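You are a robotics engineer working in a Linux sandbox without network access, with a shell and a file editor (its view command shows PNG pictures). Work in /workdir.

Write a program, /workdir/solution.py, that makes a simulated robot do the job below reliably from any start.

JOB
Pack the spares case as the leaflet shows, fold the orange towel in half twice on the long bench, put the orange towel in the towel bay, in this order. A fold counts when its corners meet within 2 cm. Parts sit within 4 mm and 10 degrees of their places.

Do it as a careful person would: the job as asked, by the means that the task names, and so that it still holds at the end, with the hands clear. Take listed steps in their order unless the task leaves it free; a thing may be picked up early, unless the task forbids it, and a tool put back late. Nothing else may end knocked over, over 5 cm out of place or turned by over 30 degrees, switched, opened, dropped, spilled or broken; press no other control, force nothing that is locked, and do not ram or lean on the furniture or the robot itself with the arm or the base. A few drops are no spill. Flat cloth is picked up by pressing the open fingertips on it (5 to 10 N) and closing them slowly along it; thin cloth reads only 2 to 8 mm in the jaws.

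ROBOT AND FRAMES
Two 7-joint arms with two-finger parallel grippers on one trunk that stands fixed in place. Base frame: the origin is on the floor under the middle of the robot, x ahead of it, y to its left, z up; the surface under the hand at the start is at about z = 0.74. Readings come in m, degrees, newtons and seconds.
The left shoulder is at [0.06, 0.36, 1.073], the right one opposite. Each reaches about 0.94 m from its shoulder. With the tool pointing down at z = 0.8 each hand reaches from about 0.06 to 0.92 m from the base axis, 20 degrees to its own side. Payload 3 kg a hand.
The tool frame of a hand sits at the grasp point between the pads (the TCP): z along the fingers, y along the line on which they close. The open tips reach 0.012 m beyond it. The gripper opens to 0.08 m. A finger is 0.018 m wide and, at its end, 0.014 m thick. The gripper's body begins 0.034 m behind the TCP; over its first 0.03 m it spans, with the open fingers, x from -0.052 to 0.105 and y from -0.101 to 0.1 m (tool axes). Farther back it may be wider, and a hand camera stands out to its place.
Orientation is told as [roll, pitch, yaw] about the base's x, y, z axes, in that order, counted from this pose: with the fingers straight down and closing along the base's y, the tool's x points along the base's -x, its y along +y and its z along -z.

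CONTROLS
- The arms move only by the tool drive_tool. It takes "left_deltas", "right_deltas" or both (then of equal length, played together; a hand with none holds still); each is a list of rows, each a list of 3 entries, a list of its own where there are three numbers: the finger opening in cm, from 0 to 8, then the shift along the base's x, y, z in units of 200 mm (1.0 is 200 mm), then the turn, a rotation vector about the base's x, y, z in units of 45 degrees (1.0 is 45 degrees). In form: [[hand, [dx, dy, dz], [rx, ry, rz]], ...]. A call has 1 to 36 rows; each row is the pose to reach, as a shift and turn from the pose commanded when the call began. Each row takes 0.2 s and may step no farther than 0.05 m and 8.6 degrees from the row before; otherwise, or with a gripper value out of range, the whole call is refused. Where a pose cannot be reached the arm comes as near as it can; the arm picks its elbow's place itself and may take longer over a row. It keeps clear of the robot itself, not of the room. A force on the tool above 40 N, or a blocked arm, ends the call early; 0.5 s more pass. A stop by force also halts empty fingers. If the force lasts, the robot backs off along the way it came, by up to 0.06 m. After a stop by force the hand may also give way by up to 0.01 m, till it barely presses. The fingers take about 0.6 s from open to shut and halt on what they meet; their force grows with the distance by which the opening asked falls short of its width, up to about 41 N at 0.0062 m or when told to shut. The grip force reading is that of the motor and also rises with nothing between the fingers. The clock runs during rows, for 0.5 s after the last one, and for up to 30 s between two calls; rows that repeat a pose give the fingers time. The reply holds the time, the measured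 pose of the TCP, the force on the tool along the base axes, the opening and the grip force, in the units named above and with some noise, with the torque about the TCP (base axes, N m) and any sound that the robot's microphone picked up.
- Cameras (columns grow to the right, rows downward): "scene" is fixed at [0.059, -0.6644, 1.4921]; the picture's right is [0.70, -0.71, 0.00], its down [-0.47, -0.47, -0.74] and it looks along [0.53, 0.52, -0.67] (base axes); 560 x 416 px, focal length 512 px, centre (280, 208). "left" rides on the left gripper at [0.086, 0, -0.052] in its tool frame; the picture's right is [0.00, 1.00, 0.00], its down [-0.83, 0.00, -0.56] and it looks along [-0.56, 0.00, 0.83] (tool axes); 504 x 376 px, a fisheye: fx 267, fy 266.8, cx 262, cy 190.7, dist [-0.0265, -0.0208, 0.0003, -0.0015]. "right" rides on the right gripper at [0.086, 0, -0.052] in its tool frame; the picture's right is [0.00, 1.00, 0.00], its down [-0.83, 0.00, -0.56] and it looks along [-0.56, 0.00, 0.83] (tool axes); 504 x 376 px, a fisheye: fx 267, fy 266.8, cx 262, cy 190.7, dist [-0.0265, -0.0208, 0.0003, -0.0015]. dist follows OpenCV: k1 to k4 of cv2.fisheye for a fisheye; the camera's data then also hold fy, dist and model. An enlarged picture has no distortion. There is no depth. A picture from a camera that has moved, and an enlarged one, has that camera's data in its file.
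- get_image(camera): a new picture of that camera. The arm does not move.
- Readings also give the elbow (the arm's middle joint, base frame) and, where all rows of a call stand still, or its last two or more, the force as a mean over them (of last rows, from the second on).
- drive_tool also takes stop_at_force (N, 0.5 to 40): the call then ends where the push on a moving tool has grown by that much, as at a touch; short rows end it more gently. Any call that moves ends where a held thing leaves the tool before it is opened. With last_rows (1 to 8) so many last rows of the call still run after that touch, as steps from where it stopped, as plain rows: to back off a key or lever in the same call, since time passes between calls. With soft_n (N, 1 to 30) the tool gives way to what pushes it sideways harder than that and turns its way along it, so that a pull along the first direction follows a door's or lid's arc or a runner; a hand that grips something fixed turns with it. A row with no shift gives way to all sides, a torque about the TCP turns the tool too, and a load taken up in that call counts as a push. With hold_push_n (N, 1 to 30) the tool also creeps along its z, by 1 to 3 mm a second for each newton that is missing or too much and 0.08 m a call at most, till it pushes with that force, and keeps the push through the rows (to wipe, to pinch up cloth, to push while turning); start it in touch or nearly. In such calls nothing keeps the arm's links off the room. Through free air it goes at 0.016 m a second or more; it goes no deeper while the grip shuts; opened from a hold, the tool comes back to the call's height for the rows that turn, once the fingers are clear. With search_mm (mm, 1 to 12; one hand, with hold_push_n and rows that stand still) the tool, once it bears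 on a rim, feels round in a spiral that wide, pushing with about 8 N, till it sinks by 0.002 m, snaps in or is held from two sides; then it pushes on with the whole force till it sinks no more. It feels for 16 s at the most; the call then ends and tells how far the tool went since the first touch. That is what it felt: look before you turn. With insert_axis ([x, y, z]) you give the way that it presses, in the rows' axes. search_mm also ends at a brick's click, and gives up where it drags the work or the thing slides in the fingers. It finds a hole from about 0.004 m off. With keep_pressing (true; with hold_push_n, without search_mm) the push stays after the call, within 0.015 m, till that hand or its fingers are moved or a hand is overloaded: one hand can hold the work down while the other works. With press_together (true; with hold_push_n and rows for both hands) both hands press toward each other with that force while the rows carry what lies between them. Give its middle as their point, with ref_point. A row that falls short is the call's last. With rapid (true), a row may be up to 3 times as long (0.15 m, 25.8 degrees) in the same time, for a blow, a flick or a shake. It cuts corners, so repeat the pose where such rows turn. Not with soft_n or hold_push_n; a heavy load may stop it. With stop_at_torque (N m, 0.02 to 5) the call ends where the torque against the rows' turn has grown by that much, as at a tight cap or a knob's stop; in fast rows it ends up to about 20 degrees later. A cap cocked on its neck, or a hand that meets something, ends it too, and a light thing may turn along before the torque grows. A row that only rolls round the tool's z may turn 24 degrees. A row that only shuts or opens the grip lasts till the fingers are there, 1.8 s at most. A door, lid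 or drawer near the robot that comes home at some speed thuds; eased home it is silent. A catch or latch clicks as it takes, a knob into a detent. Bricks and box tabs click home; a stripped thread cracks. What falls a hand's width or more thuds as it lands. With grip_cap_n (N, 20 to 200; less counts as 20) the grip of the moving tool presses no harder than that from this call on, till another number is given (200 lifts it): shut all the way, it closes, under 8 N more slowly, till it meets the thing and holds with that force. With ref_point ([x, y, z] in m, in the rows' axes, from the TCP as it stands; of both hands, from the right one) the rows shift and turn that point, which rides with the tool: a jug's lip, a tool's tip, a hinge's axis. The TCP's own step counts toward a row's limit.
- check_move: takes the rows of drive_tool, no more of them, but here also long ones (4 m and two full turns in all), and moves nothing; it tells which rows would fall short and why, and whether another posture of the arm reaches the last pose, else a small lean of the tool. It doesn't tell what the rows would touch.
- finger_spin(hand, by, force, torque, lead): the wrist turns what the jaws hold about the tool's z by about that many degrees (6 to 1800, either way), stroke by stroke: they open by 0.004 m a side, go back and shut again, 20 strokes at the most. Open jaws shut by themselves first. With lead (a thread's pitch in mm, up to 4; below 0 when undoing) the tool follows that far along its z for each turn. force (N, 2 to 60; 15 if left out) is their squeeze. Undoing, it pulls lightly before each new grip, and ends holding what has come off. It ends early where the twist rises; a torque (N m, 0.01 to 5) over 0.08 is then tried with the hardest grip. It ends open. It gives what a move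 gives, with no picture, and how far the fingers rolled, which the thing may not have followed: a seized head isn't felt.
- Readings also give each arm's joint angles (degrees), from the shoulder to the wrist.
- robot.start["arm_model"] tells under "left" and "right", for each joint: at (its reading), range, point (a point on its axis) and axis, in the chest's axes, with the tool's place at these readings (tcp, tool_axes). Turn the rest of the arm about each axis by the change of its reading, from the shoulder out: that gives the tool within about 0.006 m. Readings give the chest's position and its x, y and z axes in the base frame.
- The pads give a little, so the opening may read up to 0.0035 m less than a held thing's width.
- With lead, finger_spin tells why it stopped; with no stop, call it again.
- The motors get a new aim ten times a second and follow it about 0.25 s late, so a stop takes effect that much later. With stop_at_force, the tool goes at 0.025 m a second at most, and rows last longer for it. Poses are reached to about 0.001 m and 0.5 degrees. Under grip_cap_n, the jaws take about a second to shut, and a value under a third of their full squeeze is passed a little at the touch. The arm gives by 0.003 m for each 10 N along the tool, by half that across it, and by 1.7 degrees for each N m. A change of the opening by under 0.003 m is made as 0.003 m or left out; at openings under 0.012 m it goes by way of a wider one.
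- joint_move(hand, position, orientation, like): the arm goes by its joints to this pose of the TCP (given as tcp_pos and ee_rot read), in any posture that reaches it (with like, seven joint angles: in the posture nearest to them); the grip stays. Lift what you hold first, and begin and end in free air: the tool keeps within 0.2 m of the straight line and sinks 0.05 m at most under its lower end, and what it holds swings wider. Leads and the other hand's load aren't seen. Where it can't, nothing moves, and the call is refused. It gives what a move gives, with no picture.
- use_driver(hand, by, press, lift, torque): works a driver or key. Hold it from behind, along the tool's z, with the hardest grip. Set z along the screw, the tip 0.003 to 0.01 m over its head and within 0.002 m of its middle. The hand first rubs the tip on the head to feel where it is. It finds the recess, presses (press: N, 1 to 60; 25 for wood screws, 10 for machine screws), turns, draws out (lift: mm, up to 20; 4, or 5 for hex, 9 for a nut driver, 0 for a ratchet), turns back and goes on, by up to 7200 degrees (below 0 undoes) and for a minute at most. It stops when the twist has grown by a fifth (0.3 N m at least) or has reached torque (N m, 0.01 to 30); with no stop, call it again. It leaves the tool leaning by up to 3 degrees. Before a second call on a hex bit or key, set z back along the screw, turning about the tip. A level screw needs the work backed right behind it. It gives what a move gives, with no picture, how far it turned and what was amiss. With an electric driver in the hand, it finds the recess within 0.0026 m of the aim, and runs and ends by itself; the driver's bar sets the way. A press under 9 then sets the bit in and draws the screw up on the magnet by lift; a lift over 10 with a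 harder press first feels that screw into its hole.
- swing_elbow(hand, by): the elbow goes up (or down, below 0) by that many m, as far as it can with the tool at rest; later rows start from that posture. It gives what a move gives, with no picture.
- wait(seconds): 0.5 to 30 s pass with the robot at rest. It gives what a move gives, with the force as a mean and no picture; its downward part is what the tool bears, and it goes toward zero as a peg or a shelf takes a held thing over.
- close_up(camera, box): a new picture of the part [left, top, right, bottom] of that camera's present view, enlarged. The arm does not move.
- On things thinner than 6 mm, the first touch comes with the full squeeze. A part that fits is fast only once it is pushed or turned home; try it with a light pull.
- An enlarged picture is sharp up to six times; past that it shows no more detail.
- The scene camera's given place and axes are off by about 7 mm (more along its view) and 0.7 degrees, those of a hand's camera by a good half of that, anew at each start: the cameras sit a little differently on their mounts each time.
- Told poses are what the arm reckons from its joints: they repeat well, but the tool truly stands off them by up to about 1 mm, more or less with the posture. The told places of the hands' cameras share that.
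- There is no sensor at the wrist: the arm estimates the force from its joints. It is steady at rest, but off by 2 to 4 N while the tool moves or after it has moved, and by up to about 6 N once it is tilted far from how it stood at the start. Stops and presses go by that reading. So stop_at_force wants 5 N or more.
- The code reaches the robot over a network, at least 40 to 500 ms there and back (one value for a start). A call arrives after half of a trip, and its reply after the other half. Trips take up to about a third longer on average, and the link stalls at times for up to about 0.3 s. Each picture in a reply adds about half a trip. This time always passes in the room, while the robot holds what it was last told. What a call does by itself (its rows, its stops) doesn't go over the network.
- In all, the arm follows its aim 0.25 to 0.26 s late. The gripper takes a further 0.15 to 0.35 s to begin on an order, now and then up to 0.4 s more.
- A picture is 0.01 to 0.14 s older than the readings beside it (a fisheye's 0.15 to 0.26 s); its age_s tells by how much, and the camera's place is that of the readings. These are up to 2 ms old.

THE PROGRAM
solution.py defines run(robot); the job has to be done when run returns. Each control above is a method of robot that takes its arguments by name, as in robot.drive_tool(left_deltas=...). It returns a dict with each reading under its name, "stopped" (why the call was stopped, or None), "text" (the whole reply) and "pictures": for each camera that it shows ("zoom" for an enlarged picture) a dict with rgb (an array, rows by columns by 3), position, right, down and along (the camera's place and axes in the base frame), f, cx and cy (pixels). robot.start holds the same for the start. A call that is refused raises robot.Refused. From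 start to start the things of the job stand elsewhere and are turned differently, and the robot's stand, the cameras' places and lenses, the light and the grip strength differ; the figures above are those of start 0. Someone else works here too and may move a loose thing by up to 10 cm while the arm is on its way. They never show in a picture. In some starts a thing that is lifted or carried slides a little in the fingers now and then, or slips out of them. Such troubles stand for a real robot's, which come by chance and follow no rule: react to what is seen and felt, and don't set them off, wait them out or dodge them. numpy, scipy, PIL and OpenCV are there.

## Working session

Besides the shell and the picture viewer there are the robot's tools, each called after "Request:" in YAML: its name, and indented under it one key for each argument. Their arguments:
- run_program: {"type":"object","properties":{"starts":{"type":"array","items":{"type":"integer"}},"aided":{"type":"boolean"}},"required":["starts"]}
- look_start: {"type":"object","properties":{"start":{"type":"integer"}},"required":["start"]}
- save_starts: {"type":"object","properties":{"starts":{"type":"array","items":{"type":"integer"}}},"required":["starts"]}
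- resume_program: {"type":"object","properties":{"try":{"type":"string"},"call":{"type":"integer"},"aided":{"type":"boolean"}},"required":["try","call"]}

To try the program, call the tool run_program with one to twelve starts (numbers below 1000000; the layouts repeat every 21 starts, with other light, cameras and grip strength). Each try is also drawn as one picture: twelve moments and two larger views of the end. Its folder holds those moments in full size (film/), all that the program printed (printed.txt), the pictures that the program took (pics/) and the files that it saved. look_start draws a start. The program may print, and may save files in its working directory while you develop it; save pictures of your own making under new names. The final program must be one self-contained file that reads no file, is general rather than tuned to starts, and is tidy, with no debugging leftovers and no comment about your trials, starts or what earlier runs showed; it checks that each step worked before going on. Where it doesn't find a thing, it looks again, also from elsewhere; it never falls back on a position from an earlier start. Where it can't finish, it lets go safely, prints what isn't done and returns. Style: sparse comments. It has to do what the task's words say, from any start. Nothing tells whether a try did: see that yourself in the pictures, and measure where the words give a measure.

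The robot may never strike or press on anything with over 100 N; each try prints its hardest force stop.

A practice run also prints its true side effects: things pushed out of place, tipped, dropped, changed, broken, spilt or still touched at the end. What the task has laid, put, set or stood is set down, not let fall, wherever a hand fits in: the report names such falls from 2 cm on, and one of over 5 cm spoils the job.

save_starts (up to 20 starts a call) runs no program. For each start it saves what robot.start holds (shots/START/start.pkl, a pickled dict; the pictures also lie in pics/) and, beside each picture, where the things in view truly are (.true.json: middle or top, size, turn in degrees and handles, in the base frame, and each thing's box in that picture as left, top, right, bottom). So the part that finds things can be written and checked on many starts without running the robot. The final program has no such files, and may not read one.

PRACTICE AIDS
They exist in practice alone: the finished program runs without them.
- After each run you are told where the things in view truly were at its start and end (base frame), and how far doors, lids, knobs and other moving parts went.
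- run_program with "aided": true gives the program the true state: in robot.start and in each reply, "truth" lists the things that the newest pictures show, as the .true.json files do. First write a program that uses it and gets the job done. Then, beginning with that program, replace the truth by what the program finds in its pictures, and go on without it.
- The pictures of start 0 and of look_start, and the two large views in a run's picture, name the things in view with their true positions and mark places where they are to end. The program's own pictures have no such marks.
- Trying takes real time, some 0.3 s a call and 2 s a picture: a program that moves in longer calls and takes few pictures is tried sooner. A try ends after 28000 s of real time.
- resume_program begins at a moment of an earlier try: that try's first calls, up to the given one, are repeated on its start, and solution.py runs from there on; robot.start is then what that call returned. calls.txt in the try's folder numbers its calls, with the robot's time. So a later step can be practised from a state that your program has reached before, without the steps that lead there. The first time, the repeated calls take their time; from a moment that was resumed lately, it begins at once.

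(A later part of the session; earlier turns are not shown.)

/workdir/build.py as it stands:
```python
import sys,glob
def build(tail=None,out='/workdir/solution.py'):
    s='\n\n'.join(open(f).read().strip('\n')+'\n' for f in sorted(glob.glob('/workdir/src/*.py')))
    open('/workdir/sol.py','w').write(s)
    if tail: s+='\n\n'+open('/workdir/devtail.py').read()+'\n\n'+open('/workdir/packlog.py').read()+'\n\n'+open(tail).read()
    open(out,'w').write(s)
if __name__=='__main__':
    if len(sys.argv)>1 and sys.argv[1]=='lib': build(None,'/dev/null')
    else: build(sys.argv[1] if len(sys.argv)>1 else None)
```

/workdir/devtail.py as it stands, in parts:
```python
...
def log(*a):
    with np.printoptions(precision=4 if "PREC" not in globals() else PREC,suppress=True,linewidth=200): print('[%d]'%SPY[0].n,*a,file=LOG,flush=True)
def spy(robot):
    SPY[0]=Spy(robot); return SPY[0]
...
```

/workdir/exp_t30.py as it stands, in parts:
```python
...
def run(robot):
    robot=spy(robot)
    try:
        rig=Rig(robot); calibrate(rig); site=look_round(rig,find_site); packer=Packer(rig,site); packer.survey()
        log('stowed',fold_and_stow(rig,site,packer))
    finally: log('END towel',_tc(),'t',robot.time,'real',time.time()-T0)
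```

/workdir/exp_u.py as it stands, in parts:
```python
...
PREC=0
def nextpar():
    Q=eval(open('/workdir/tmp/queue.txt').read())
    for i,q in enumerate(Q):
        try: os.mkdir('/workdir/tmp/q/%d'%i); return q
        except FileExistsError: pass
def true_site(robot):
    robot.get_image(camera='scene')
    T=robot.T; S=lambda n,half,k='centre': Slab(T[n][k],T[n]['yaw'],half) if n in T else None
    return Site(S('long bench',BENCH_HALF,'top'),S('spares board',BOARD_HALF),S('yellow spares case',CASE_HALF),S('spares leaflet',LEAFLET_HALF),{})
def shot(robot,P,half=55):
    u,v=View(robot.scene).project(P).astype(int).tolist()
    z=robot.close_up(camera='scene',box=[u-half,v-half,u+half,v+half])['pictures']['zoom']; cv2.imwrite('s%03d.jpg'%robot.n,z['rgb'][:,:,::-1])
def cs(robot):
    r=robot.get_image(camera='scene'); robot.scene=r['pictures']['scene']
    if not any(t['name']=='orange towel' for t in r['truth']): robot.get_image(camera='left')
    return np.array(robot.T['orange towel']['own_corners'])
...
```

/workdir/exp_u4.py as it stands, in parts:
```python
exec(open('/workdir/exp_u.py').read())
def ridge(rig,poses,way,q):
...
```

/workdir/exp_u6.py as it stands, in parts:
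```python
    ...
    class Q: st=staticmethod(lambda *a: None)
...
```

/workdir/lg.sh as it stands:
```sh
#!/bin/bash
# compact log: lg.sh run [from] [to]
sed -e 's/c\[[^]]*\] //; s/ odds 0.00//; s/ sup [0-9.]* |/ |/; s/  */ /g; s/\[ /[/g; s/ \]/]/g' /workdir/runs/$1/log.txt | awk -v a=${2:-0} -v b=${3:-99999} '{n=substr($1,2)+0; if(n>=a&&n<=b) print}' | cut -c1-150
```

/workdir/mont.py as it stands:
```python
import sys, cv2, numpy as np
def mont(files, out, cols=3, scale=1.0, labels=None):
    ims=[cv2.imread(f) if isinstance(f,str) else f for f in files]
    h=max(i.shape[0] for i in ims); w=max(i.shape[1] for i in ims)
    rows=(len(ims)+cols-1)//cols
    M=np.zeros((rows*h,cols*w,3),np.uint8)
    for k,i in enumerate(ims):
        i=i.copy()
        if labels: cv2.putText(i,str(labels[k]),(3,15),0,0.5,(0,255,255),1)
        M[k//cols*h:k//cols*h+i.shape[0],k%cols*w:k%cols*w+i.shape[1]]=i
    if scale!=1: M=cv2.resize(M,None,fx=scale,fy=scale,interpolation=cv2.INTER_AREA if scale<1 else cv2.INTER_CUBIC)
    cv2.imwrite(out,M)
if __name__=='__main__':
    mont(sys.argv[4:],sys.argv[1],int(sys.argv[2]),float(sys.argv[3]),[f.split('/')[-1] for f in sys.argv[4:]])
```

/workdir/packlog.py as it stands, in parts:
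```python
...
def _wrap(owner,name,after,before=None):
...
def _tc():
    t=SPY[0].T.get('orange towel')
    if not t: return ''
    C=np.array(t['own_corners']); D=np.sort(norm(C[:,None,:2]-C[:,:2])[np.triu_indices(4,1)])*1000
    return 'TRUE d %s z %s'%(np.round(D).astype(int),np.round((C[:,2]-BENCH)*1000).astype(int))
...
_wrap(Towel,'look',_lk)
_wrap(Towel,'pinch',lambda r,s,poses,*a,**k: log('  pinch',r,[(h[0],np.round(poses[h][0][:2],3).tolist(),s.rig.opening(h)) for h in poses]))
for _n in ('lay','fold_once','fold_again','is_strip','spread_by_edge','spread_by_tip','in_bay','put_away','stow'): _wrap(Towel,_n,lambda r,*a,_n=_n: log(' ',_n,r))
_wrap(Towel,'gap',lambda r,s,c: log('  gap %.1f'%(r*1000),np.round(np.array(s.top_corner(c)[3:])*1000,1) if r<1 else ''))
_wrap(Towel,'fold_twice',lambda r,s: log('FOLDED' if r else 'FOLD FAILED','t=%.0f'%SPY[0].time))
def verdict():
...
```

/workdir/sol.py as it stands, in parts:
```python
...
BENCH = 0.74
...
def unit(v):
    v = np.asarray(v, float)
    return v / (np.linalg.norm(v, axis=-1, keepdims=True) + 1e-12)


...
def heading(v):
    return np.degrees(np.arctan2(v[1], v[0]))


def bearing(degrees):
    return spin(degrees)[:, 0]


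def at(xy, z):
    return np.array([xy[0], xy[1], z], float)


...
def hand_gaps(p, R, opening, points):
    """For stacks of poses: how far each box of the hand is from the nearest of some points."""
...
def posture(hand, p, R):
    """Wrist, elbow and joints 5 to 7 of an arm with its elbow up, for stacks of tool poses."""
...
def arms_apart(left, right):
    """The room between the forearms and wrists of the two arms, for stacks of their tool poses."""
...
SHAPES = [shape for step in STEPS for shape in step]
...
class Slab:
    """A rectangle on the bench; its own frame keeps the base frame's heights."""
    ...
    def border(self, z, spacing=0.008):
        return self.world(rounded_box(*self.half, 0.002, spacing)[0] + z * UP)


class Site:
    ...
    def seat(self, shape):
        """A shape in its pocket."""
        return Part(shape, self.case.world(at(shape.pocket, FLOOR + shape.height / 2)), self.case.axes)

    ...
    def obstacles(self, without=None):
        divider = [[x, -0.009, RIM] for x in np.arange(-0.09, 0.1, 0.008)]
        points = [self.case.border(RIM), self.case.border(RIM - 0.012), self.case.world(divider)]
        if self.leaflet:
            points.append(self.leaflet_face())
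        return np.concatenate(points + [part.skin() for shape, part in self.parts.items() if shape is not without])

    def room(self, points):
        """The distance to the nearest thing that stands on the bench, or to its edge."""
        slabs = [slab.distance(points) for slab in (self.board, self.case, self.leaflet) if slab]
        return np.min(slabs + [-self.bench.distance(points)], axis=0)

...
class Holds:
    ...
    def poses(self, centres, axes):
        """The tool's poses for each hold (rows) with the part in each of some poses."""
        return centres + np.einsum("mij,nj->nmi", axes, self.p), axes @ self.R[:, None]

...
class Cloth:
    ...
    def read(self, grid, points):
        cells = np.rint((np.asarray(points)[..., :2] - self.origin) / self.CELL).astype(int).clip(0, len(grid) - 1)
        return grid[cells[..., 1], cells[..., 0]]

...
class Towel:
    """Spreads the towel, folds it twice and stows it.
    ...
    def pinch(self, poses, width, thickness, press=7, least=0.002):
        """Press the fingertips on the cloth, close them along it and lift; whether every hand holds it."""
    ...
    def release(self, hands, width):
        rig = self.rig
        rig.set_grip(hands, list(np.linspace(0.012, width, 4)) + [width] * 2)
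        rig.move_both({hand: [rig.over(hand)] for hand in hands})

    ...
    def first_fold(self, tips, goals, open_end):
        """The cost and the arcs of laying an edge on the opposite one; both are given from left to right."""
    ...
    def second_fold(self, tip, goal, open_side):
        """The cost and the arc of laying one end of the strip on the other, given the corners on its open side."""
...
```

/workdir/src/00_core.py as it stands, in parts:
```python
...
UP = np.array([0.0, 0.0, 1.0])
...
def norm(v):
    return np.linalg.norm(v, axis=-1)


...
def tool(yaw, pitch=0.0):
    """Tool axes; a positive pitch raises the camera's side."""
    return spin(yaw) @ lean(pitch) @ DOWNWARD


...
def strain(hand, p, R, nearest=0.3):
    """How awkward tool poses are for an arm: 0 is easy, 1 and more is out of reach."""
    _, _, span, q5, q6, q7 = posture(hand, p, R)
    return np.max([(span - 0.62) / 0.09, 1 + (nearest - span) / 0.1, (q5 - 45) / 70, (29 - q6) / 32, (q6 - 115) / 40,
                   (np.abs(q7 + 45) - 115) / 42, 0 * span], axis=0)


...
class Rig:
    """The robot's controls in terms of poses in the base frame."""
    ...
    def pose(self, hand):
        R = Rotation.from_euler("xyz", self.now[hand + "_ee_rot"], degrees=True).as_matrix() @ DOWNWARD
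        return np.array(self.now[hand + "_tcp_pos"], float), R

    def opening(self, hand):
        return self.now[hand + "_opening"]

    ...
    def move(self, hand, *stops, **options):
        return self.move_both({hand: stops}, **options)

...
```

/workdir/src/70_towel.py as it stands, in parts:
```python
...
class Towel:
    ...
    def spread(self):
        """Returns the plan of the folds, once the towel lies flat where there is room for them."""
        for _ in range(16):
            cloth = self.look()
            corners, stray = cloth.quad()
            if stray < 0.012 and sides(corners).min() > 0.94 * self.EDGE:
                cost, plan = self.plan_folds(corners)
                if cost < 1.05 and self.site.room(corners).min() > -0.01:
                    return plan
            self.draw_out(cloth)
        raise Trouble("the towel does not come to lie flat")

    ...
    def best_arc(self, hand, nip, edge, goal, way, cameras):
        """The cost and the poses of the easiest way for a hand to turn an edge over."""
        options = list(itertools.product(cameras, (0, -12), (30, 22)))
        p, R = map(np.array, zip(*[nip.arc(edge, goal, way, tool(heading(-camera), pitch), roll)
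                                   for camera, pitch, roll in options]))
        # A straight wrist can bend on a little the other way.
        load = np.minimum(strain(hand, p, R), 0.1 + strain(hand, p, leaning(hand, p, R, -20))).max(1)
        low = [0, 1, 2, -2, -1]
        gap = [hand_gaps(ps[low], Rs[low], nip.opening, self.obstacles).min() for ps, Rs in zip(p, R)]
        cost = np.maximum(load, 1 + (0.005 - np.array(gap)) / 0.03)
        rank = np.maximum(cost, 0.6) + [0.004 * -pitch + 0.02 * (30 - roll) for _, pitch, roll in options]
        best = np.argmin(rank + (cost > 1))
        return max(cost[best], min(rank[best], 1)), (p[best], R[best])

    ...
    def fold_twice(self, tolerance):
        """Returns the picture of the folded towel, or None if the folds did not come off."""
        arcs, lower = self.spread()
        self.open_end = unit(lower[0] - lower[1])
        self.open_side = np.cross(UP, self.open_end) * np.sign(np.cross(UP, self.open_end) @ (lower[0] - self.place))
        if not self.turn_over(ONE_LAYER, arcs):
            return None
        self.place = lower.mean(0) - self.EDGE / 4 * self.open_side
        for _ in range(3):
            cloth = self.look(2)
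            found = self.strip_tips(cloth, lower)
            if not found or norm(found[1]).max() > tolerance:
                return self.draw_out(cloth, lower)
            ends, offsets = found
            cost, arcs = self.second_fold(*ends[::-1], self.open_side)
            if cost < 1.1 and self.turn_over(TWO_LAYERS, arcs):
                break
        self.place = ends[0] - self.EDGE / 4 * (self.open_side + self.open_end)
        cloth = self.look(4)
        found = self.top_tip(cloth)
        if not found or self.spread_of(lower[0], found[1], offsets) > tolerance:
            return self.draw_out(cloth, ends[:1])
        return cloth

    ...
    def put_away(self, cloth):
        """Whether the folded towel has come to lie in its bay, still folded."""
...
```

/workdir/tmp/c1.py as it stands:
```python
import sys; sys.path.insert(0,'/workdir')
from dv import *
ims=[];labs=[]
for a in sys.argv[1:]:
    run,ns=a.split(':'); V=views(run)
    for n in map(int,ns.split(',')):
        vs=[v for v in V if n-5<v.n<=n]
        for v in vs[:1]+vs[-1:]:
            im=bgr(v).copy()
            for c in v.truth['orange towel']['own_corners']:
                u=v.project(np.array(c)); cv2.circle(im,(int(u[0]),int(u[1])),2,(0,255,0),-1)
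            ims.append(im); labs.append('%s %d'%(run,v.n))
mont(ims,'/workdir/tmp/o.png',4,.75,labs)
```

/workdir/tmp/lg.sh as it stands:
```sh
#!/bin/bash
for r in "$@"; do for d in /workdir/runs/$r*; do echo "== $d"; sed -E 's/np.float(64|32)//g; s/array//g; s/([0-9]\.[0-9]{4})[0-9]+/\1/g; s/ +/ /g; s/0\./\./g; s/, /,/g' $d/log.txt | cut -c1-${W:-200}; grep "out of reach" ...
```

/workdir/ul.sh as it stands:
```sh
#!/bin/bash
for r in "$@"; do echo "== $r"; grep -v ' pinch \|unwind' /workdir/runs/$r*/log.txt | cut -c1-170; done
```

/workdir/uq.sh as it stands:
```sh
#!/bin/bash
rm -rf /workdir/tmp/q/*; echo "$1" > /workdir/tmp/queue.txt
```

```bash
cd /workdir && cat > tmp/fp4.py <<'EOF'
import sys,time; sys.path.insert(0,'/workdir')
from dv import *
from sol import *
np.set_printoptions(precision=2,suppress=True,linewidth=200)
def show(s,c,l):
    run,site,M=pickle.load(open('/workdir/tmp/sites.pkl','rb'))[s]
    site.parts={sh:site.seat(sh) for sh in SHAPES}; tw=Towel.__new__(Towel); tw.site=site; tw.obstacles=site.obstacles()
    C=at(c,BENCH)+.275/2**.5*np.array([bearing(l+45+90*k) for k in range(4)]); print('layout',s,c,l,'room %.3f'%site.room(Slab(c,l,(.1375,.1375)).border(0)).min())
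    for k in range(4):
        goals,tips=np.roll(C,k,axis=0)[[[0,1],[3,2]]]
        if goals[0,1]<goals[1,1]: goals,tips=goals[::-1],tips[::-1]
        if abs(heading(goals[0]-goals[1])-90)<56:
            c1,arcs=tw.first_fold(tips,goals,unit(goals[0]-goals[1])); print('  way',round(heading(goals[0]-tips[0])),'c1 %.2f'%c1,'apart %.3f'%arms_apart(*arcs.values()).min(),'F2',[round(tw.second_fold(m,st,goals[0]-tips[0])[0],2) for st,m in (goals,goals[::-1])])
            for h,(p,R) in arcs.items():
                _,_,span,q5,q6,q7=posture(h,p,R); k=[0,1,5,9]
                print('     ',h,'span',span[k],'q5',q5[k].round(),'q6',q6[k].round(),'q7',q7[k].round(),'gap %.3f'%hand_gaps(p,R,.05,tw.obstacles).min())
show(20,[.54,-.17],90); show(15,[.62,.01],114); show(15,[.56,-.03],124); show(4,[.55,.08],90)
EOF
python3 tmp/fp4.py
```

```text
layout 20 [0.54, -0.17] 90 room 0.023
  way 180 c1 0.86 apart 0.105 F2 [np.float64(1.34), 1]
      left span [0.66 0.66 0.51 0.46] q5 [ 3.  6. 21. 83.] q6 [50. 54. 25. 22.] q7 [-57. -59. -30.  36.] gap 0.061
      right span [0.53 0.53 0.35 0.35] q5 [  1.   2.  19. 156.] q6 [32. 37.  6. 15.] q7 [-83. -84. -63.  77.] gap 0.016
  way 0 c1 0.96 apart 0.134 F2 [np.float64(0.73), np.float64(0.75)]
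      left span [0.46 0.46 0.56 0.69] q5 [35. 27. 23. 23.] q6 [ 9.  3. 43. 71.] q7 [-72. -66. -68. -69.] gap 0.057
      right span [0.38 0.41 0.44 0.6 ] q5 [50. 60.  3.  4.] q6 [ 9.  7. 40. 64.] q7 [-41. -30. -82. -84.] gap 0.017
layout 15 [0.62, 0.01] 114 room 0.015
  way -156 c1 0.98 apart 0.061 F2 [np.float64(0.6), np.float64(0.6)]
      left span [0.58 0.58 0.46 0.43] q5 [ 4.  8. 28. 79.] q6 [38. 42. 23. 26.] q7 [-51. -54. -15.  46.] gap 0.080
      right span [0.71 0.71 0.52 0.52] q5 [  0.   0.   1. 120.] q6 [63. 68. 20.  3.] q7 [-90. -90. -89.  33.] gap 0.017
  way 24 c1 1.76 apart 0.105 F2 [np.float64(1.65), np.float64(1.47)]
      left span [0.43 0.44 0.52 0.65] q5 [10. 28. 14. 18.] q6 [15. 14. 48. 75.] q7 [-21.  -7. -53. -62.] gap 0.056
      right span [0.46 0.47 0.62 0.78] q5 [0. 0. 0. 1.] q6 [17. 11. 58. 93.] q7 [-90. -89. -90. -89.] gap 0.041
layout 15 [0.56, -0.03] 124 room -0.030
  way -146 c1 1.11 apart 0.031 F2 [np.float64(0.6), np.float64(0.6)]
      left span [0.51 0.51 0.43 0.44] q5 [ 6. 13. 30. 60.] q6 [28. 32. 26. 35.] q7 [-37. -43.   6.  50.] gap 0.157
      right span [0.65 0.65 0.47 0.45] q5 [  1.   2.   9. 144.] q6 [50. 55. 16.  7.] q7 [ -98.  -98. -108.  119.] gap 0.002
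  way 34 c1 1.13 apart 0.085 F2 [np.float64(1.5), np.float64(1.35)]
      left span [0.43 0.43 0.47 0.57] q5 [11. 27. 20. 27.] q6 [16. 17. 40. 60.] q7 [  0.  13. -41. -58.] gap 0.133
      right span [0.41 0.42 0.56 0.72] q5 [ 3. 14.  2.  3.] q6 [12.  6. 52. 92.] q7 [-106. -115.  -98.  -97.] gap 0.023
layout 4 [0.55, 0.08] 90 room 0.003
  way 180 c1 0.67 apart 0.105 F2 [np.float64(1.45), np.float64(0.94)]
      left span [0.56 0.56 0.39 0.37] q5 [  2.   4.  24. 138.] q6 [36. 41. 10. 15.] q7 [-76. -77. -50.  67.] gap 0.109
      right span [0.62 0.62 0.47 0.43] q5 [ 2.  5. 23. 96.] q6 [44. 48. 20. 19.] q7 [-63. -65. -34.  44.] gap 0.039
  way 0 c1 0.81 apart 0.126 F2 [np.float64(0.76), np.float64(0.88)]
      left span [0.34 0.37 0.49 0.66] q5 [19. 58.  6.  6.] q6 [ 3.  2. 48. 80.] q7 [-50. -17. -77. -80.] gap 0.090
      right span [0.42 0.45 0.52 0.67] q5 [54. 52. 24. 22.] q6 [ 7.  4. 41. 68.] q7 [-97. -94. -76. -74.] gap 0.020
```

```bash
cd /workdir && python3 - <<'EOF'
s=open('src/70_towel.py').read()
s=s.replace("itertools.product(cameras, (0, -12), (30, 22))","itertools.product(cameras, (0, -11, -22), (30, 22))").replace("if cost < 1.05 and","if cost < 1.1 and")
open('src/70_towel.py','w').write(s)
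p=open('packlog.py').read()
a=p.index("for _n in ('lay','fold_once'"); b=p.index("_wrap(Towel,'fold_twice'")
p=p[:a]+'''for _n in ('spread_by_edge','spread_by_tip','in_bay','put_away'): _wrap(Towel,_n,lambda r,*a,_n=_n: log(' ',_n,r))
_wrap(Towel,'lay_end',lambda r,s,sense,span,w,l,*a: log('  lay to',np.round(r[0]-(l/2-.01)*bearing(r[1]-90*sense),3)[:2],round(r[1]),'sense',sense,'span %.2f'%span))
_wrap(Towel,'find_home',lambda r,s: log('HOME',r))
_wrap(Towel,'plan_folds',lambda r,s,c: sys._getframe(2).f_code.co_name=='spread' and log('  plan cost %.2f'%r[0],'way',round(heading(r[1][1].mean(0)-c.mean(0))),'end',round(heading(r[1][1][0]-r[1][1][1]))))
IDX=[None]
def _C(): return np.array(SPY[0].T['orange towel']['own_corners']) if 'orange towel' in SPY[0].T else None
def _uv(s,d): return np.round(np.asarray(d)@np.array([s.open_end,s.open_side]).T*1000).astype(int).tolist()
def _spr(r,s):
    C=_C()
    if C is not None:
        lo=r[1]; a,a2=norm(C-lo[:,None]).argmin(1); rest=[k for k in range(4) if k not in (a,a2)]; b,b2=sorted(rest,key=lambda k: norm(C[k]-C[a])); IDX[0]=[a,b,b2,a2],C
        log('  FLAT sil-true',np.round((lo-C[[a,a2]])[:,:2]*1000).astype(int).tolist())
_wrap(Towel,'spread',_spr)
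def _st(r,s,c,lo):
    t=''
    if IDX[0]: (a,b,b2,a2),C0=IDX[0]; C=_C(); t='TRUE %s A moved %s'%(_uv(s,[C[b]-C[a],C[b2]-C[a2]]),_uv(s,(C-C0)[[a,a2]]))
    log('  STRIP est',r and _uv(s,r[1]),'sil',r and _uv(s,r[0]-lo),t)
_wrap(Towel,'strip_tips',_st)
def _tt(r,s,c):
    t=''
    if IDX[0]: (a,b,b2,a2),C0=IDX[0]; C=_C(); t="TRUE B,B',A' %s A moved %s sil-A %s"%(_uv(s,C[[b,b2,a2]]-C[a]),_uv(s,C[a]-C0[a]),r and _uv(s,r[0]-C[a]))
    log('  TOP est-sil',r and _uv(s,r[1]-r[0]),t)
_wrap(Towel,'top_tip',_tt)
_wrap(Towel,'spread_of',lambda r,s,lo,top,off: log('  est gap %.1f'%(r*1000),"A'",_uv(s,top-lo)))
_wrap(Towel,'lift',lambda r,s,poses,*a: log('  lift',r,[(h[0],np.round(poses[h][0][:2],3).tolist(),s.rig.opening(h)) for h in poses]))
'''+p[b:]
p=p.replace("_wrap(Towel,'fold_twice',lambda r,s:","_wrap(Towel,'fold_twice',lambda r,s,*a:")
p=''.join(l for l in p.splitlines(True) if not l.startswith("_wrap(Towel,'pinch'"))
open('packlog.py','w').write(p)
EOF
cat > exp_f1.py <<'EOF'
exec(open('/workdir/exp_u.py').read().split('def shot')[0]); del PREC
LIMIT=None
def run(robot):
    robot=spy(robot); rig=Rig(robot); site=true_site(robot); site.towel=np.array([robot.T['orange towel']['centre']])
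    M=pickle.load(open('/workdir/tmp/sites.pkl','rb'))[9][2]; rig.mount=M
    tw=Towel(rig,site); cloth=tw.fold_twice(.03)
    if cloth: tw.put_away(cloth)
    log('END towel',_tc())
EOF
python3 build.py exp_f1.py
```

```text
(no output)
```

Request:
resume_program:
  try: "042_start9"
  call: 109
  aided: true

```text
start 9: the program crashed; ended at 257 s after 4 calls; force stops 0; side effects: none; picture: runs/071_start9/film.png
truly, at the start (base frame, m): yellow spares case middle [0.558, -0.391, 0.755], turned 151.0 degrees; green grease pot middle [0.566, 0.243, 0.764], turned -78.0 degrees; orange seal pot middle [0.381, 0.262, 0.768], turned 109.0 degrees; blue line spool middle [0.468, 0.208, 0.758], turned 162.0 degrees; teal defog bottle middle [0.602, 0.368, 0.782], turned -58.0 degrees; marker beacon middle [0.501, 0.358, 0.779], turned -4.0 degrees; black valve stopper middle [0.367, 0.369, 0.763], turned -6.0 degrees; brass valve insert middle [0.429, 0.359, 0.76], turned 31.0 degrees; pink mouthpiece middle [0.636, 0.189, 0.751], turned -3.0 degrees; purple torch battery middle [0.614, 0.323, 0.78], turned -50.0 degrees; inflator nipple middle [0.319, 0.325, 0.748], turned 18.0 degrees; orange towel middle [0.592, 0.026, 0.762], its own corners [[0.563, -0.016, 0.743], [0.512, 0.073, 0.743], [0.547, 0.085, 0.785], [0.673, -0.084, 0.743]], 29% lying open; long bench top [0.699, -0.54, 0.74], turned -90.0 degrees; towel bay top [0.519, -0.463, 0.745], turned 151.0 degrees; spares board middle [0.498, 0.3, 0.748], turned -90.0 degrees
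truly, at the end (base frame, m): yellow spares case middle [0.558, -0.391, 0.755], turned 151.0 degrees; green grease pot middle [0.566, 0.243, 0.764], turned -78.0 degrees; orange seal pot middle [0.381, 0.262, 0.768], turned 109.0 degrees; blue line spool middle [0.468, 0.208, 0.758], turned 162.0 degrees; teal defog bottle middle [0.602, 0.368, 0.782], turned -58.0 degrees; marker beacon middle [0.501, 0.358, 0.779], turned -4.0 degrees; black valve stopper middle [0.367, 0.369, 0.763], turned -6.0 degrees; brass valve insert middle [0.429, 0.359, 0.76], turned 31.0 degrees; pink mouthpiece middle [0.636, 0.189, 0.751], turned -3.0 degrees; purple torch battery middle [0.614, 0.323, 0.78], turned -50.0 degrees; inflator nipple middle [0.319, 0.325, 0.748], turned 18.0 degrees; orange towel middle [0.605, 0.006, 0.743], its own corners [[0.738, 0.145, 0.746], [0.468, 0.142, 0.744], [0.473, -0.13, 0.745], [0.74, -0.132, 0.745]], 99% lying open; long bench top [0.699, -0.54, 0.74], turned -90.0 degrees; towel bay top [0.519, -0.463, 0.745], turned 151.0 degrees; spares board middle [0.498, 0.3, 0.748], turned -90.0 degrees; spares leaflet middle [0.938, -0.09, 0.873], turned -83.0 degrees
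Traceback (most recent call last):
  File "solution.py", line 2712, in run
    M=pickle.load(open('/workdir/tmp/sites.pkl','rb'))[9][2]; rig.mount=M
      ~~~~~~~~~~~^^^^^^^^^^^^^^^^^^^^^^^^^^^^^^^^^^^^^
ModuleNotFoundError: No module named 'sol'
```

```bash
cd /workdir; ./lg.sh 071_start9
```

```text
(no output)
```

```bash
cd /workdir && python3 - <<'EOF'
from dv import *
M=pickle.load(open('tmp/sites.pkl','rb'))[9][2]
s=open('exp_f1.py').read().replace("M=pickle.load(open('/workdir/tmp/sites.pkl','rb'))[9][2]; rig.mount=M","rig.mount={h:np.array(m) for h,m in %r.items()}"%{h:m.round(5).tolist() for h,m in M.items()})
open('exp_f1.py','w').write(s)
EOF
python3 build.py exp_f1.py
```

```text
(no output)
```

Request:
resume_program:
  try: "042_start9"
  call: 109
  aided: true

```text
start 9: the program ran to its end; ended at 393 s after 58 calls; force stops 0; side effects: none; picture: runs/072_start9/film.png
truly, at the start (base frame, m): yellow spares case middle [0.558, -0.391, 0.755], turned 151.0 degrees; green grease pot middle [0.566, 0.243, 0.764], turned -78.0 degrees; orange seal pot middle [0.381, 0.262, 0.768], turned 109.0 degrees; blue line spool middle [0.468, 0.208, 0.758], turned 162.0 degrees; teal defog bottle middle [0.602, 0.368, 0.782], turned -58.0 degrees; marker beacon middle [0.501, 0.358, 0.779], turned -4.0 degrees; black valve stopper middle [0.367, 0.369, 0.763], turned -6.0 degrees; brass valve insert middle [0.429, 0.359, 0.76], turned 31.0 degrees; pink mouthpiece middle [0.636, 0.189, 0.751], turned -3.0 degrees; purple torch battery middle [0.614, 0.323, 0.78], turned -50.0 degrees; inflator nipple middle [0.319, 0.325, 0.748], turned 18.0 degrees; orange towel middle [0.592, 0.026, 0.762], its own corners [[0.563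, -0.016, 0.743], [0.512, 0.073, 0.743], [0.547, 0.085, 0.785], [0.673, -0.084, 0.743]], 29% lying open; long bench top [0.699, -0.54, 0.74], turned -90.0 degrees; towel bay top [0.519, -0.463, 0.745], turned 151.0 degrees; spares board middle [0.498, 0.3, 0.748], turned -90.0 degrees
truly, at the end (base frame, m): yellow spares case middle [0.558, -0.391, 0.755], turned 151.0 degrees; green grease pot middle [0.566, 0.243, 0.764], turned -78.0 degrees; orange seal pot middle [0.381, 0.262, 0.768], turned 109.0 degrees; blue line spool middle [0.468, 0.208, 0.758], turned 162.0 degrees; teal defog bottle middle [0.602, 0.368, 0.782], turned -58.0 degrees; marker beacon middle [0.501, 0.358, 0.779], turned -4.0 degrees; black valve stopper middle [0.367, 0.369, 0.763], turned -6.0 degrees; brass valve insert middle [0.429, 0.359, 0.76], turned 31.0 degrees; pink mouthpiece middle [0.636, 0.189, 0.751], turned -3.0 degrees; purple torch battery middle [0.614, 0.323, 0.78], turned -50.0 degrees; inflator nipple middle [0.319, 0.325, 0.748], turned 18.0 degrees; orange towel middle [0.515, -0.468, 0.763], its own corners [[0.482, -0.384, 0.748], [0.471, -0.426, 0.748], [0.484, -0.399, 0.765], [0.486, -0.38, 0.753]], 23% lying open; long bench top [0.699, -0.54, 0.74], turned -90.0 degrees; towel bay top [0.519, -0.463, 0.745], turned 151.0 degrees
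```

```bash
cd /workdir; ./lg.sh 072_start9
```

```text
[4] HOME (array([0.54 , -0.004, 0.74]), np.float64(90.0))
[11] LOOK 1 t=270 [0.607 0.007] sides [272 277 271 276] stray 6 TRUE d [267 270 272 277 382 386] z [6 4 5 5]
[11] plan cost 0.82 way 180 end 90
[11] FLAT sil-true [[3, 4], [-2, -1]]
[13] unwind left True [32 36 -21 91 15 59 -84] -> [14 34 1 91 0 58 -76] 1.6s
[14] unwind right True [26 36 -13 90 10 58 -79] -> [14 35 2 90 0 58 -74] 1.4s
[17] lift True [('l', [0.721, 0.114], 0.0035), ('r', [0.721, -0.101], 0.0043)]
[22] unwind left True [101 23 -141 141 17 59 -52] -> [-40 -18 2 142 0 57 -39] 5.2s
[28] LOOK 2 t=311 [0.534 0.012] sides [285 140 274 134] stray 10 TRUE d [12 19 258 269 274 285] z [6 3 3 6]
[28] STRIP est [[8, 6], [8, 7]] sil [[10, 4], [2, 6]] TRUE [[11, 4], [16, 10]] A moved [[1, -2], [-1, 0]]
[30] unwind right True [102 23 -142 141 16 59 -51] -> [-39 -18 1 141 0 57 -39] 5.5s
[33] lift True [('l', [0.525, -0.104], 0.0065)]
[38] unwind left True [-136 63 113 137 -55 84 4] -> [-41 -18 2 142 1 57 -39] 4.4s
[44] LOOK 4 t=357 [0.531 0.082] sides [150 136 137 134] stray 6 TRUE d [3 3 12 13 14 15] z [7 3 24 15]
[44] TOP est-sil [-6, -4] TRUE B,B',A' [[11, 4], [14, 3], [0, -3]] A moved [0, -1] sil-A [18, 4]
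[44] est gap 23.8 A' [8, 2]
[44] FOLDED t=357
[48] lift True [('r', [0.531, 0.082], 0.0165)]
[58] LOOK 4 t=392 [0.522 -0.467] sides [126 129 120 158] stray 11 TRUE d [6 15 19 30 43 48] z [8 8 25 13]
[58] TOP est-sil [1, -1] TRUE B,B',A' [[42, 11], [48, 9], [30, 2]] A moved [-495, -278] sil-A [44, 12]
[58] in_bay True
[58] put_away True
[58] END towel TRUE d [6 15 19 30 43 48] z [8 8 25 13]
```

```bash
cd /workdir && python3 tmp/c1.py 072_start9:28,44,58; awk '$1>=45 && $1<=53' runs/072_start9/drive.txt | cut -c1-250
```

```text
45 361.1 179 [('r', 8, [0.5305, 0.082, 0.7969], [-0.3, -0.1, 0.0], [0.1, 0.1, 0.2], 0.0799, 0.1, [23.4, 42.0, 21.1, 103.5, -23.0, 38.9, 57.7])] {}  
46 363.6 185 [('r', 4, [0.5322, 0.0824, 0.7675], [0.1, -0.1, 0.0], [-0.5, -0.4, 2.7], 0.0799, 0.3, [24.3, 45.6, 19.6, 102.1, -23.8, 36.2, 57.9])] {'stop_at_force': 6} stopped in row 4 (right hand): the force on the tool changed by as much as was aske
47 369.9 208 [('r', 18, [0.5323, 0.085, 0.7665], [0.3, -0.4, 0.0], [1.3, 3.4, 9.8], 0.0178, 31.8, [24.7, 45.8, 19.4, 101.8, -23.9, 35.9, 58.1])] {'hold_push_n': 10}  
48 371.3 215 [('r', 3, [0.5313, 0.082, 0.7849], [-0.2, 0.4, 0.1], [-0.6, -1.5, -2.1], 0.0165, 28.5, [23.8, 43.5, 20.4, 102.7, -22.6, 38.2, 57.0])] {}  
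49 377.6 243 [('r', 27, [0.5184, -0.4622, 0.8112], [-0.1, 0.0, -29.0], [1.9, -0.9, 1.5], 0.0162, 27.5, [-18.5, 17.3, 5.1, 142.7, -4.6, 20.2, 19.8])] {}  
50 380.2 255 [('r', 3, [0.5194, -0.4637, 0.7802], [0.1, -0.2, -29.5], [1.4, -1.8, 3.6], 0.0162, 27.3, [-17.5, 22.6, 3.9, 141.5, -5.5, 15.8, 20.8])] {'stop_at_force': 6} stopped in row 3 (right hand): the force on the tool changed by as much as was as
51 383.6 270 [('r', 6, [0.5195, -0.4636, 0.7816], [0.0, 0.0, -29.5], [-0.8, -1.1, -1.0], 0.0799, 0.1, [-17.6, 22.4, 4.0, 141.4, -5.4, 16.3, 20.7])] {}  
52 384.9 273 [('r', 3, [0.518, -0.4631, 0.8963], [0.1, -0.1, -29.0], [1.3, 0.2, -2.7], 0.0799, 0.1, [-19.2, 4.0, 6.4, 143.4, -0.8, 32.5, 16.9])] {}  
53 387.3 276 [('r', 8, [0.4535, -0.4915, 0.9725], [6.0, 8.0, 4.1], [-1.3, -0.4, -1.1], 0.0799, 0.1, [-21.3, -9.5, 2.0, 143.4, 3.2, 55.9, -25.1])] {}  
```

View /workdir/tmp/o.png

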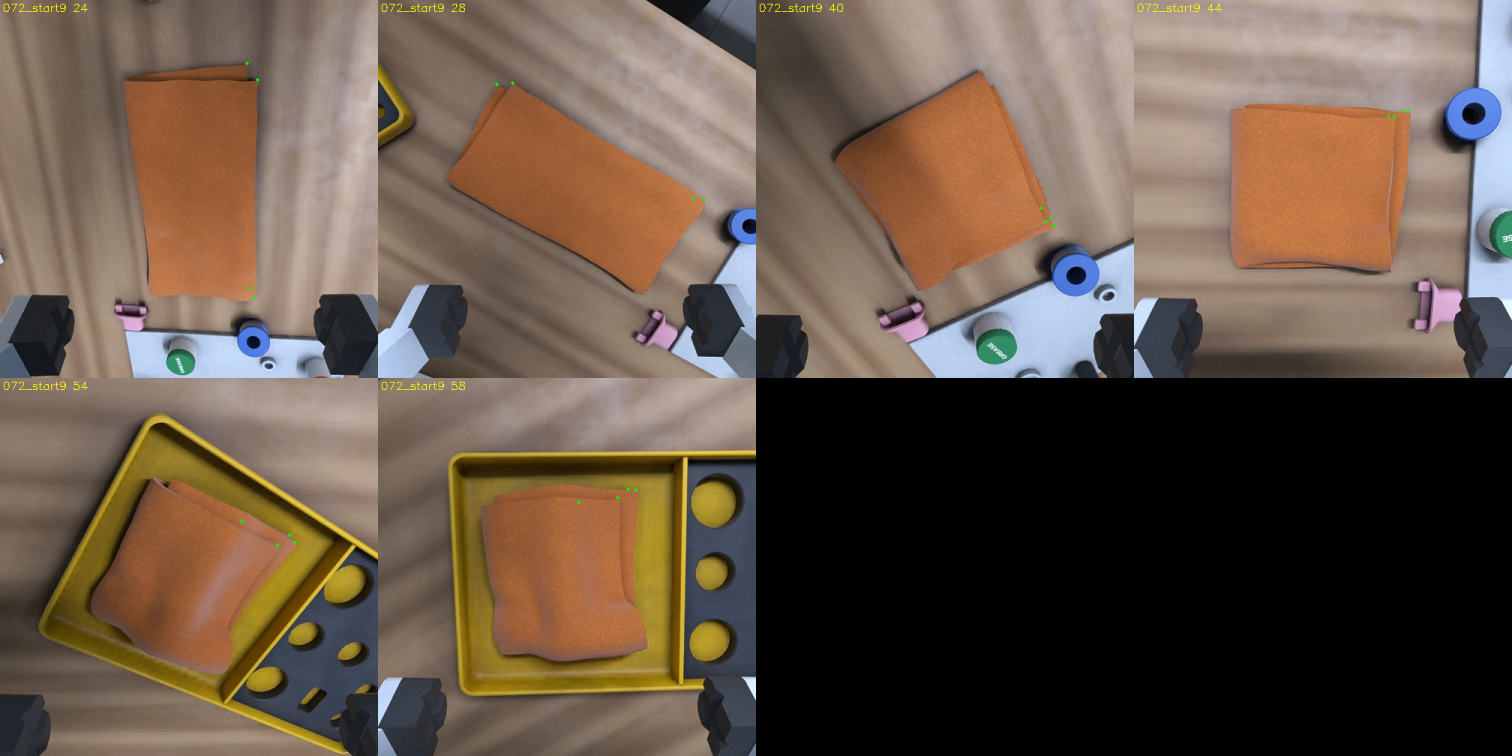

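View /workdir/runs/072_start9/film.png

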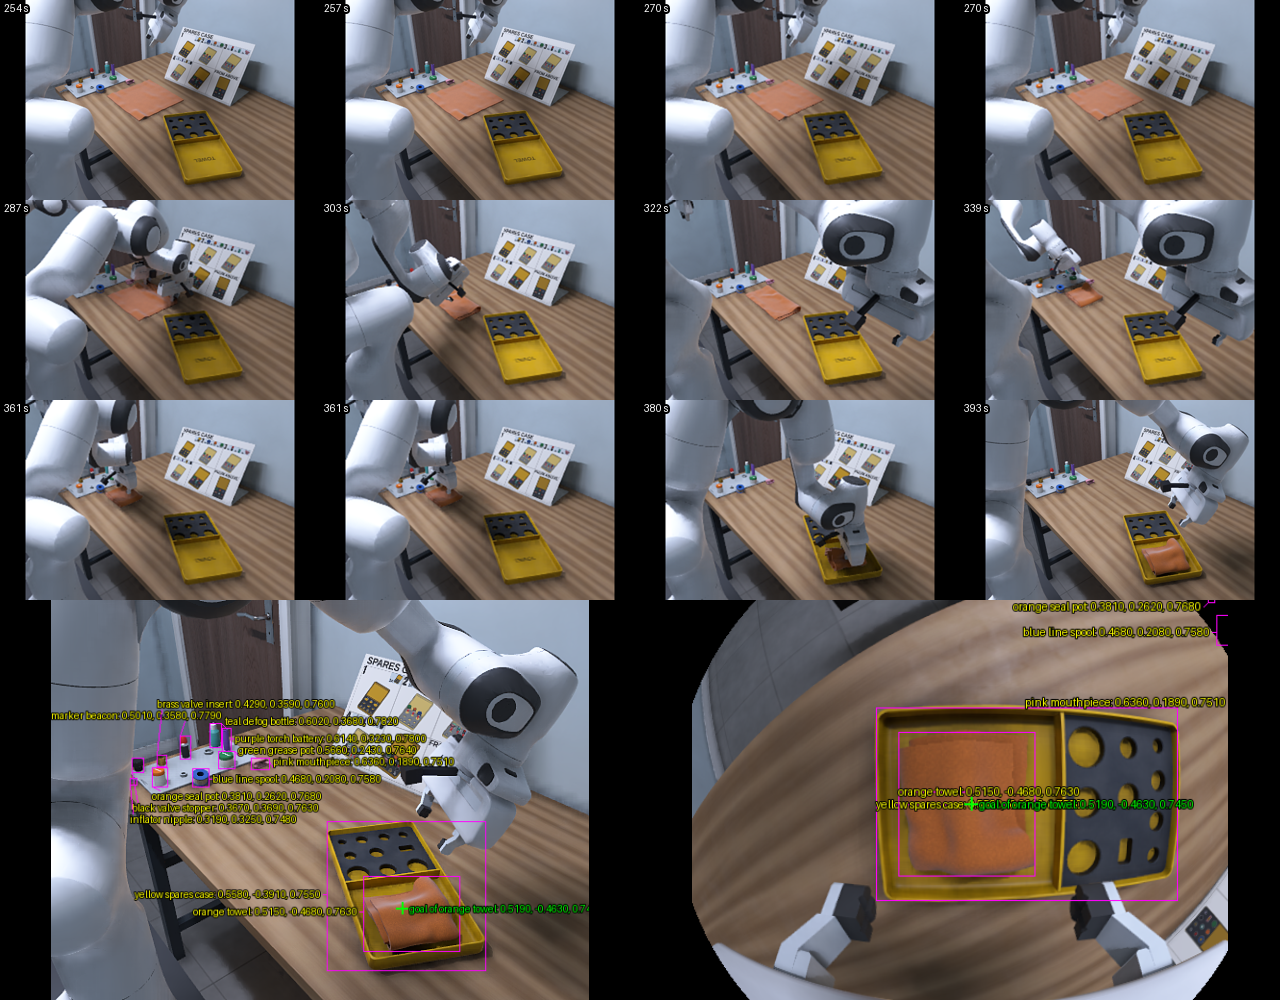

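```bash
cd /workdir; cat > exp_s1.py <<'EOF'
exec(open('/workdir/exp_u.py').read().split('class Strip')[0])
S0=dict(axis='u',du=0,dv=0,w=.08,press=10,drag=(0,0),touch=6,go=0,roll=0)
def frame(robot):
    C=cs(robot); T=robot.T['orange towel']; return C,np.array(T['centre'])
def run(robot):
    robot=spy(robot); rig=Rig(robot); site=true_site(robot); site.towel=np.zeros((1,3)); Towel.find_home=lambda s:(0,0); tw=Towel(rig,site)
    u,v=np.array([0,1.,0]),np.array([-1.,0,0]); F=np.array([u,v,UP]).T
    C,c=frame(robot); order=np.argsort(C[:,2]); hand='right'
    def st(tag,ref=None):
        C,c=frame(robot); Q=(C[order]-(C[order[0]] if ref is None else ref))@F*1000
        log(tag,' '.join('(%d %d %d)'%tuple(np.round(q)) for q in Q),'MAX %d'%norm(Q[:,None,:2]-Q[:,:2]).max(),'tips-centre',((C.mean(0)-c)@F*1000).round(),rig.opening(hand)); return c,norm(Q[:,None,:2]-Q[:,:2]).max()
    c,_=st('start'); home=np.array([.54,.02,BENCH])
    for d in nextpar():
        q={**S0,**d}; log(d); way={'u':u,'v':v,'d':unit(u+v),'e':unit(u-v)}[q['axis']]; off=q['du']*u+q['dv']*v
        R=min((tool(heading(way)+k) for k in (90,-90)),key=lambda R: strain(hand,c[None],R[None])[0])
        p=at(c+off,BENCH+.018)
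        if not tw.pinch({hand:(p,R)},q['w'],.024,q['press'],.005): log('missed'); continue
        rig.move(hand,(at(p,BENCH+.13),R),(at(home+off,BENCH+.13),R),rest=2); st(' hang',rig.pose(hand)[0])
        if q.get('pic'): shot(robot,rig.pose(hand)[0]-.03*UP,45)
        g=at(home+off,BENCH+.03); dr=q['drag'][0]*u+q['drag'][1]*v
        rig.move(hand,(g-dr+.05*UP,R),(g-.25*dr+.018*UP,R),pace=.5)
        rig.move(hand,(g-.008*UP,R),stop_at_force=q['touch'],pace=.3); st(' down z=%.0f'%((rig.pose(hand)[0][2]-BENCH)*1000),rig.pose(hand)[0])
        tw.release([hand],q['w']); c,m=st('END')
        if m>35: shot(robot,c,50)
EOF
./uq.sh "[[dict(axis='v',pic=1),dict(axis='u',pic=1,drag=(-.02,0)),dict(axis='v',drag=(-.01,-.015)),dict(axis='u',du=.012,dv=.02,pic=1),dict(axis='d',du=.015,dv=.015,pic=1),dict(axis='u',pic=1)]]"; python3 build.py exp_s1.py
```

```text
(no output)
```

Request:
resume_program:
  try: "072_start9"
  call: 44
  aided: true

```text
start 9: the program ran to its end; ended at 275 s after 91 calls; force stops 0; side effects: none; picture: runs/073_start9/film.png
truly, at the start (base frame, m): yellow spares case middle [0.558, -0.391, 0.755], turned 151.0 degrees; green grease pot middle [0.566, 0.243, 0.764], turned -78.0 degrees; orange seal pot middle [0.381, 0.262, 0.768], turned 109.0 degrees; blue line spool middle [0.468, 0.208, 0.758], turned 162.0 degrees; teal defog bottle middle [0.602, 0.368, 0.782], turned -58.0 degrees; marker beacon middle [0.501, 0.358, 0.779], turned -4.0 degrees; black valve stopper middle [0.367, 0.369, 0.763], turned -6.0 degrees; brass valve insert middle [0.429, 0.359, 0.76], turned 31.0 degrees; pink mouthpiece middle [0.636, 0.189, 0.751], turned -3.0 degrees; purple torch battery middle [0.614, 0.323, 0.78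], turned -50.0 degrees; inflator nipple middle [0.319, 0.325, 0.748], turned 18.0 degrees; orange towel middle [0.592, 0.026, 0.762], its own corners [[0.563, -0.016, 0.743], [0.512, 0.073, 0.743], [0.547, 0.085, 0.785], [0.673, -0.084, 0.743]], 29% lying open; long bench top [0.699, -0.54, 0.74], turned -90.0 degrees; towel bay top [0.519, -0.463, 0.745], turned 151.0 degrees; spares board middle [0.498, 0.3, 0.748], turned -90.0 degrees
truly, at the end (base frame, m): yellow spares case middle [0.558, -0.391, 0.755], turned 151.0 degrees; green grease pot middle [0.566, 0.243, 0.764], turned -78.0 degrees; orange seal pot middle [0.381, 0.262, 0.768], turned 109.0 degrees; blue line spool middle [0.468, 0.208, 0.758], turned 162.0 degrees; teal defog bottle middle [0.602, 0.368, 0.782], turned -58.0 degrees; marker beacon middle [0.501, 0.358, 0.779], turned -4.0 degrees; black valve stopper middle [0.367, 0.369, 0.763], turned -6.0 degrees; brass valve insert middle [0.429, 0.359, 0.76], turned 31.0 degrees; pink mouthpiece middle [0.636, 0.189, 0.751], turned -3.0 degrees; purple torch battery middle [0.614, 0.323, 0.78], turned -50.0 degrees; inflator nipple middle [0.319, 0.325, 0.748], turned 18.0 degrees; orange towel middle [0.551, 0.012, 0.76], its own corners [[0.568, 0.012, 0.743], [0.551, 0.038, 0.743], [0.567, 0.07, 0.75], [0.466, -0.031, 0.743]], 31% lying open; long bench top [0.699, -0.54, 0.74], turned -90.0 degrees; towel bay top [0.519, -0.463, 0.745], turned 151.0 degrees; spares board middle [0.498, 0.3, 0.748], turned -90.0 degrees; spares leaflet middle [0.938, -0.09, 0.873], turned -83.0 degrees
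```

```bash
cd /workdir; ./ul.sh 073; wc -l runs/072_start9/calls.txt; sed -n '1,3p;108,114p' runs/072_start9/calls.txt | cut -c1-100
```

```text
== 073
[6] start (0 0 0) (-83 38 1) (-95 190 1) (-64 -77 3) MAX 268 tips-centre [-36. -15.  -9.] 0.04
[6] {'axis': 'v', 'pic': 1}
[12]   lift True [('r', [0.545, 0.015], 0.0157)]
[14]  hang (79 30 -127) (-33 -34 -14) (-55 47 -127) (-31 -38 -108) MAX 135 tips-centre [-14.   1. -49.] 0.0157
[18]  down z=33 (83 29 -29) (-35 -33 -4) (-52 101 -30) (-54 -61 -28) MAX 163 tips-centre [-20.   8.  -7.] 0.0157
[21] END (0 0 0) (-137 -36 -1) (-130 107 -1) (-136 -90 1) MAX 197 tips-centre [-25.   6. -14.] 0.0794
[22] {'axis': 'u', 'pic': 1, 'drag': (-0.02, 0)}
[26]   lift True [('r', [0.524, 0.026], 0.0157)]
[28]  hang (48 -7 -120) (-13 -24 -50) (-53 86 -100) (-49 -63 -78) MAX 149 tips-centre [-16.  -3. -60.] 0.0157
[32]  down z=26 (43 0 -22) (-1 -27 -23) (-57 89 -23) (-64 -94 -21) MAX 183 tips-centre [-23.  -7. -14.] 0.0157
[35] END (0 0 0) (-82 -19 -5) (-119 102 -5) (-125 -97 -3) MAX 199 tips-centre [-24.  -8. -13.] 0.0797
[36] {'axis': 'v', 'drag': (-0.01, -0.015)}
[40]   lift True [('r', [0.542, 0.025], 0.0135)]
[42]  hang (79 35 -109) (-66 -10 -27) (-50 73 -112) (-37 -20 -105) MAX 151 tips-centre [-16.  12. -51.] 0.0135
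[45]  down z=27 (83 38 -23) (-69 -3 -15) (-71 95 -24) (-69 -31 -24) MAX 166 tips-centre [-30.  14. -13.] 0.0135
[48] END (0 0 0) (-152 -11 -1) (-177 86 -1) (-155 -72 0) MAX 196 tips-centre [-33.  -1. -13.] 0.0799
[49] {'axis': 'u', 'du': 0.012, 'dv': 0.02, 'pic': 1}
[53]   lift True [('r', [0.506, 0.028], 0.0162)]
[55]  hang (39 -15 -122) (8 -35 -77) (-42 57 -115) (-34 -69 -111) MAX 126 tips-centre [ -8.  -2. -68.] 0.0162
[59]  down z=29 (34 -12 -26) (19 -38 -27) (-46 55 -26) (-51 -72 -24) MAX 127 tips-centre [-17.  -4. -13.] 0.0162
[62] END (0 0 0) (-13 -25 0) (-124 66 0) (-113 -60 2) MAX 143 tips-centre [ -8.  -4. -13.] 0.0799
[63] {'axis': 'd', 'du': 0.015, 'dv': 0.015, 'pic': 1}
[67]   lift True [('r', [0.519, 0.054], 0.0111)]
[69]  hang (50 0 -98) (48 -9 -32) (-58 90 -127) (-21 -13 -127) MAX 145 tips-centre [ 12.  19. -48.] 0.0111
[73]  down z=31 (45 -2 -27) (52 -10 -20) (-59 89 -27) (-27 -19 -29) MAX 148 tips-centre [ 11.  20. -13.] 0.0111
[76] END (0 0 0) (3 -13 9) (-102 106 1) (-98 -23 0) MAX 158 tips-centre [16. 17. -9.] 0.0799
[77] {'axis': 'u', 'pic': 1}
[81]   lift True [('r', [0.544, 0.015], 0.0143)]
[83]  hang (17 -29 -126) (22 -32 -55) (-49 66 -128) (-3 -31 -62) MAX 121 tips-centre [  5.  -4. -60.] 0.0143
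[87]  down z=31 (3 -14 -29) (35 -26 -22) (-51 72 -28) (-2 -28 -29) MAX 130 tips-centre [  4.   8. -17.] 0.0143
[90] END (0 0 0) (32 -16 7) (-69 85 0) (-26 -17 0) MAX 142 tips-centre [ 10.  13. -15.] 0.0799
167 runs/072_start9/calls.txt
1 1.5 s drive_tool
2 1.7 s close_up
3 2.1 s close_up
108 253.9 s drive_tool
109 254.1 s close_up
110 254.5 s get_image
111 254.9 s get_image
112 256.3 s wait
113 256.5 s get_image
114 261.5 s drive_tool
```

```bash
cd /workdir && sed -n '151,155p' runs/072_start9/calls.txt; sed -i "s/    c,_=st('start'); home/    c,m=st('start'); assert m<25; home/; s/        if m>35: shot(robot,c,50)/        if m>35: shot(robot,c,50)\n        if m>70: break/" exp_s1.py; ./uq.sh "[[dict(axis='v',pic=1),dict(axis='u',pic=1,drag=(-.02,0)),dict(axis='v',drag=(-.01,-.015)),dict(axis='u',du=.012,dv=.02,pic=1),dict(axis='d',du=.015,dv=.015,pic=1)]]"; python3 build.py exp_s1.py
```

```text
151 354.2 s close_up
152 356.7 s drive_tool
153 357.0 s close_up
154 361.1 s drive_tool
155 363.6 s drive_tool
```

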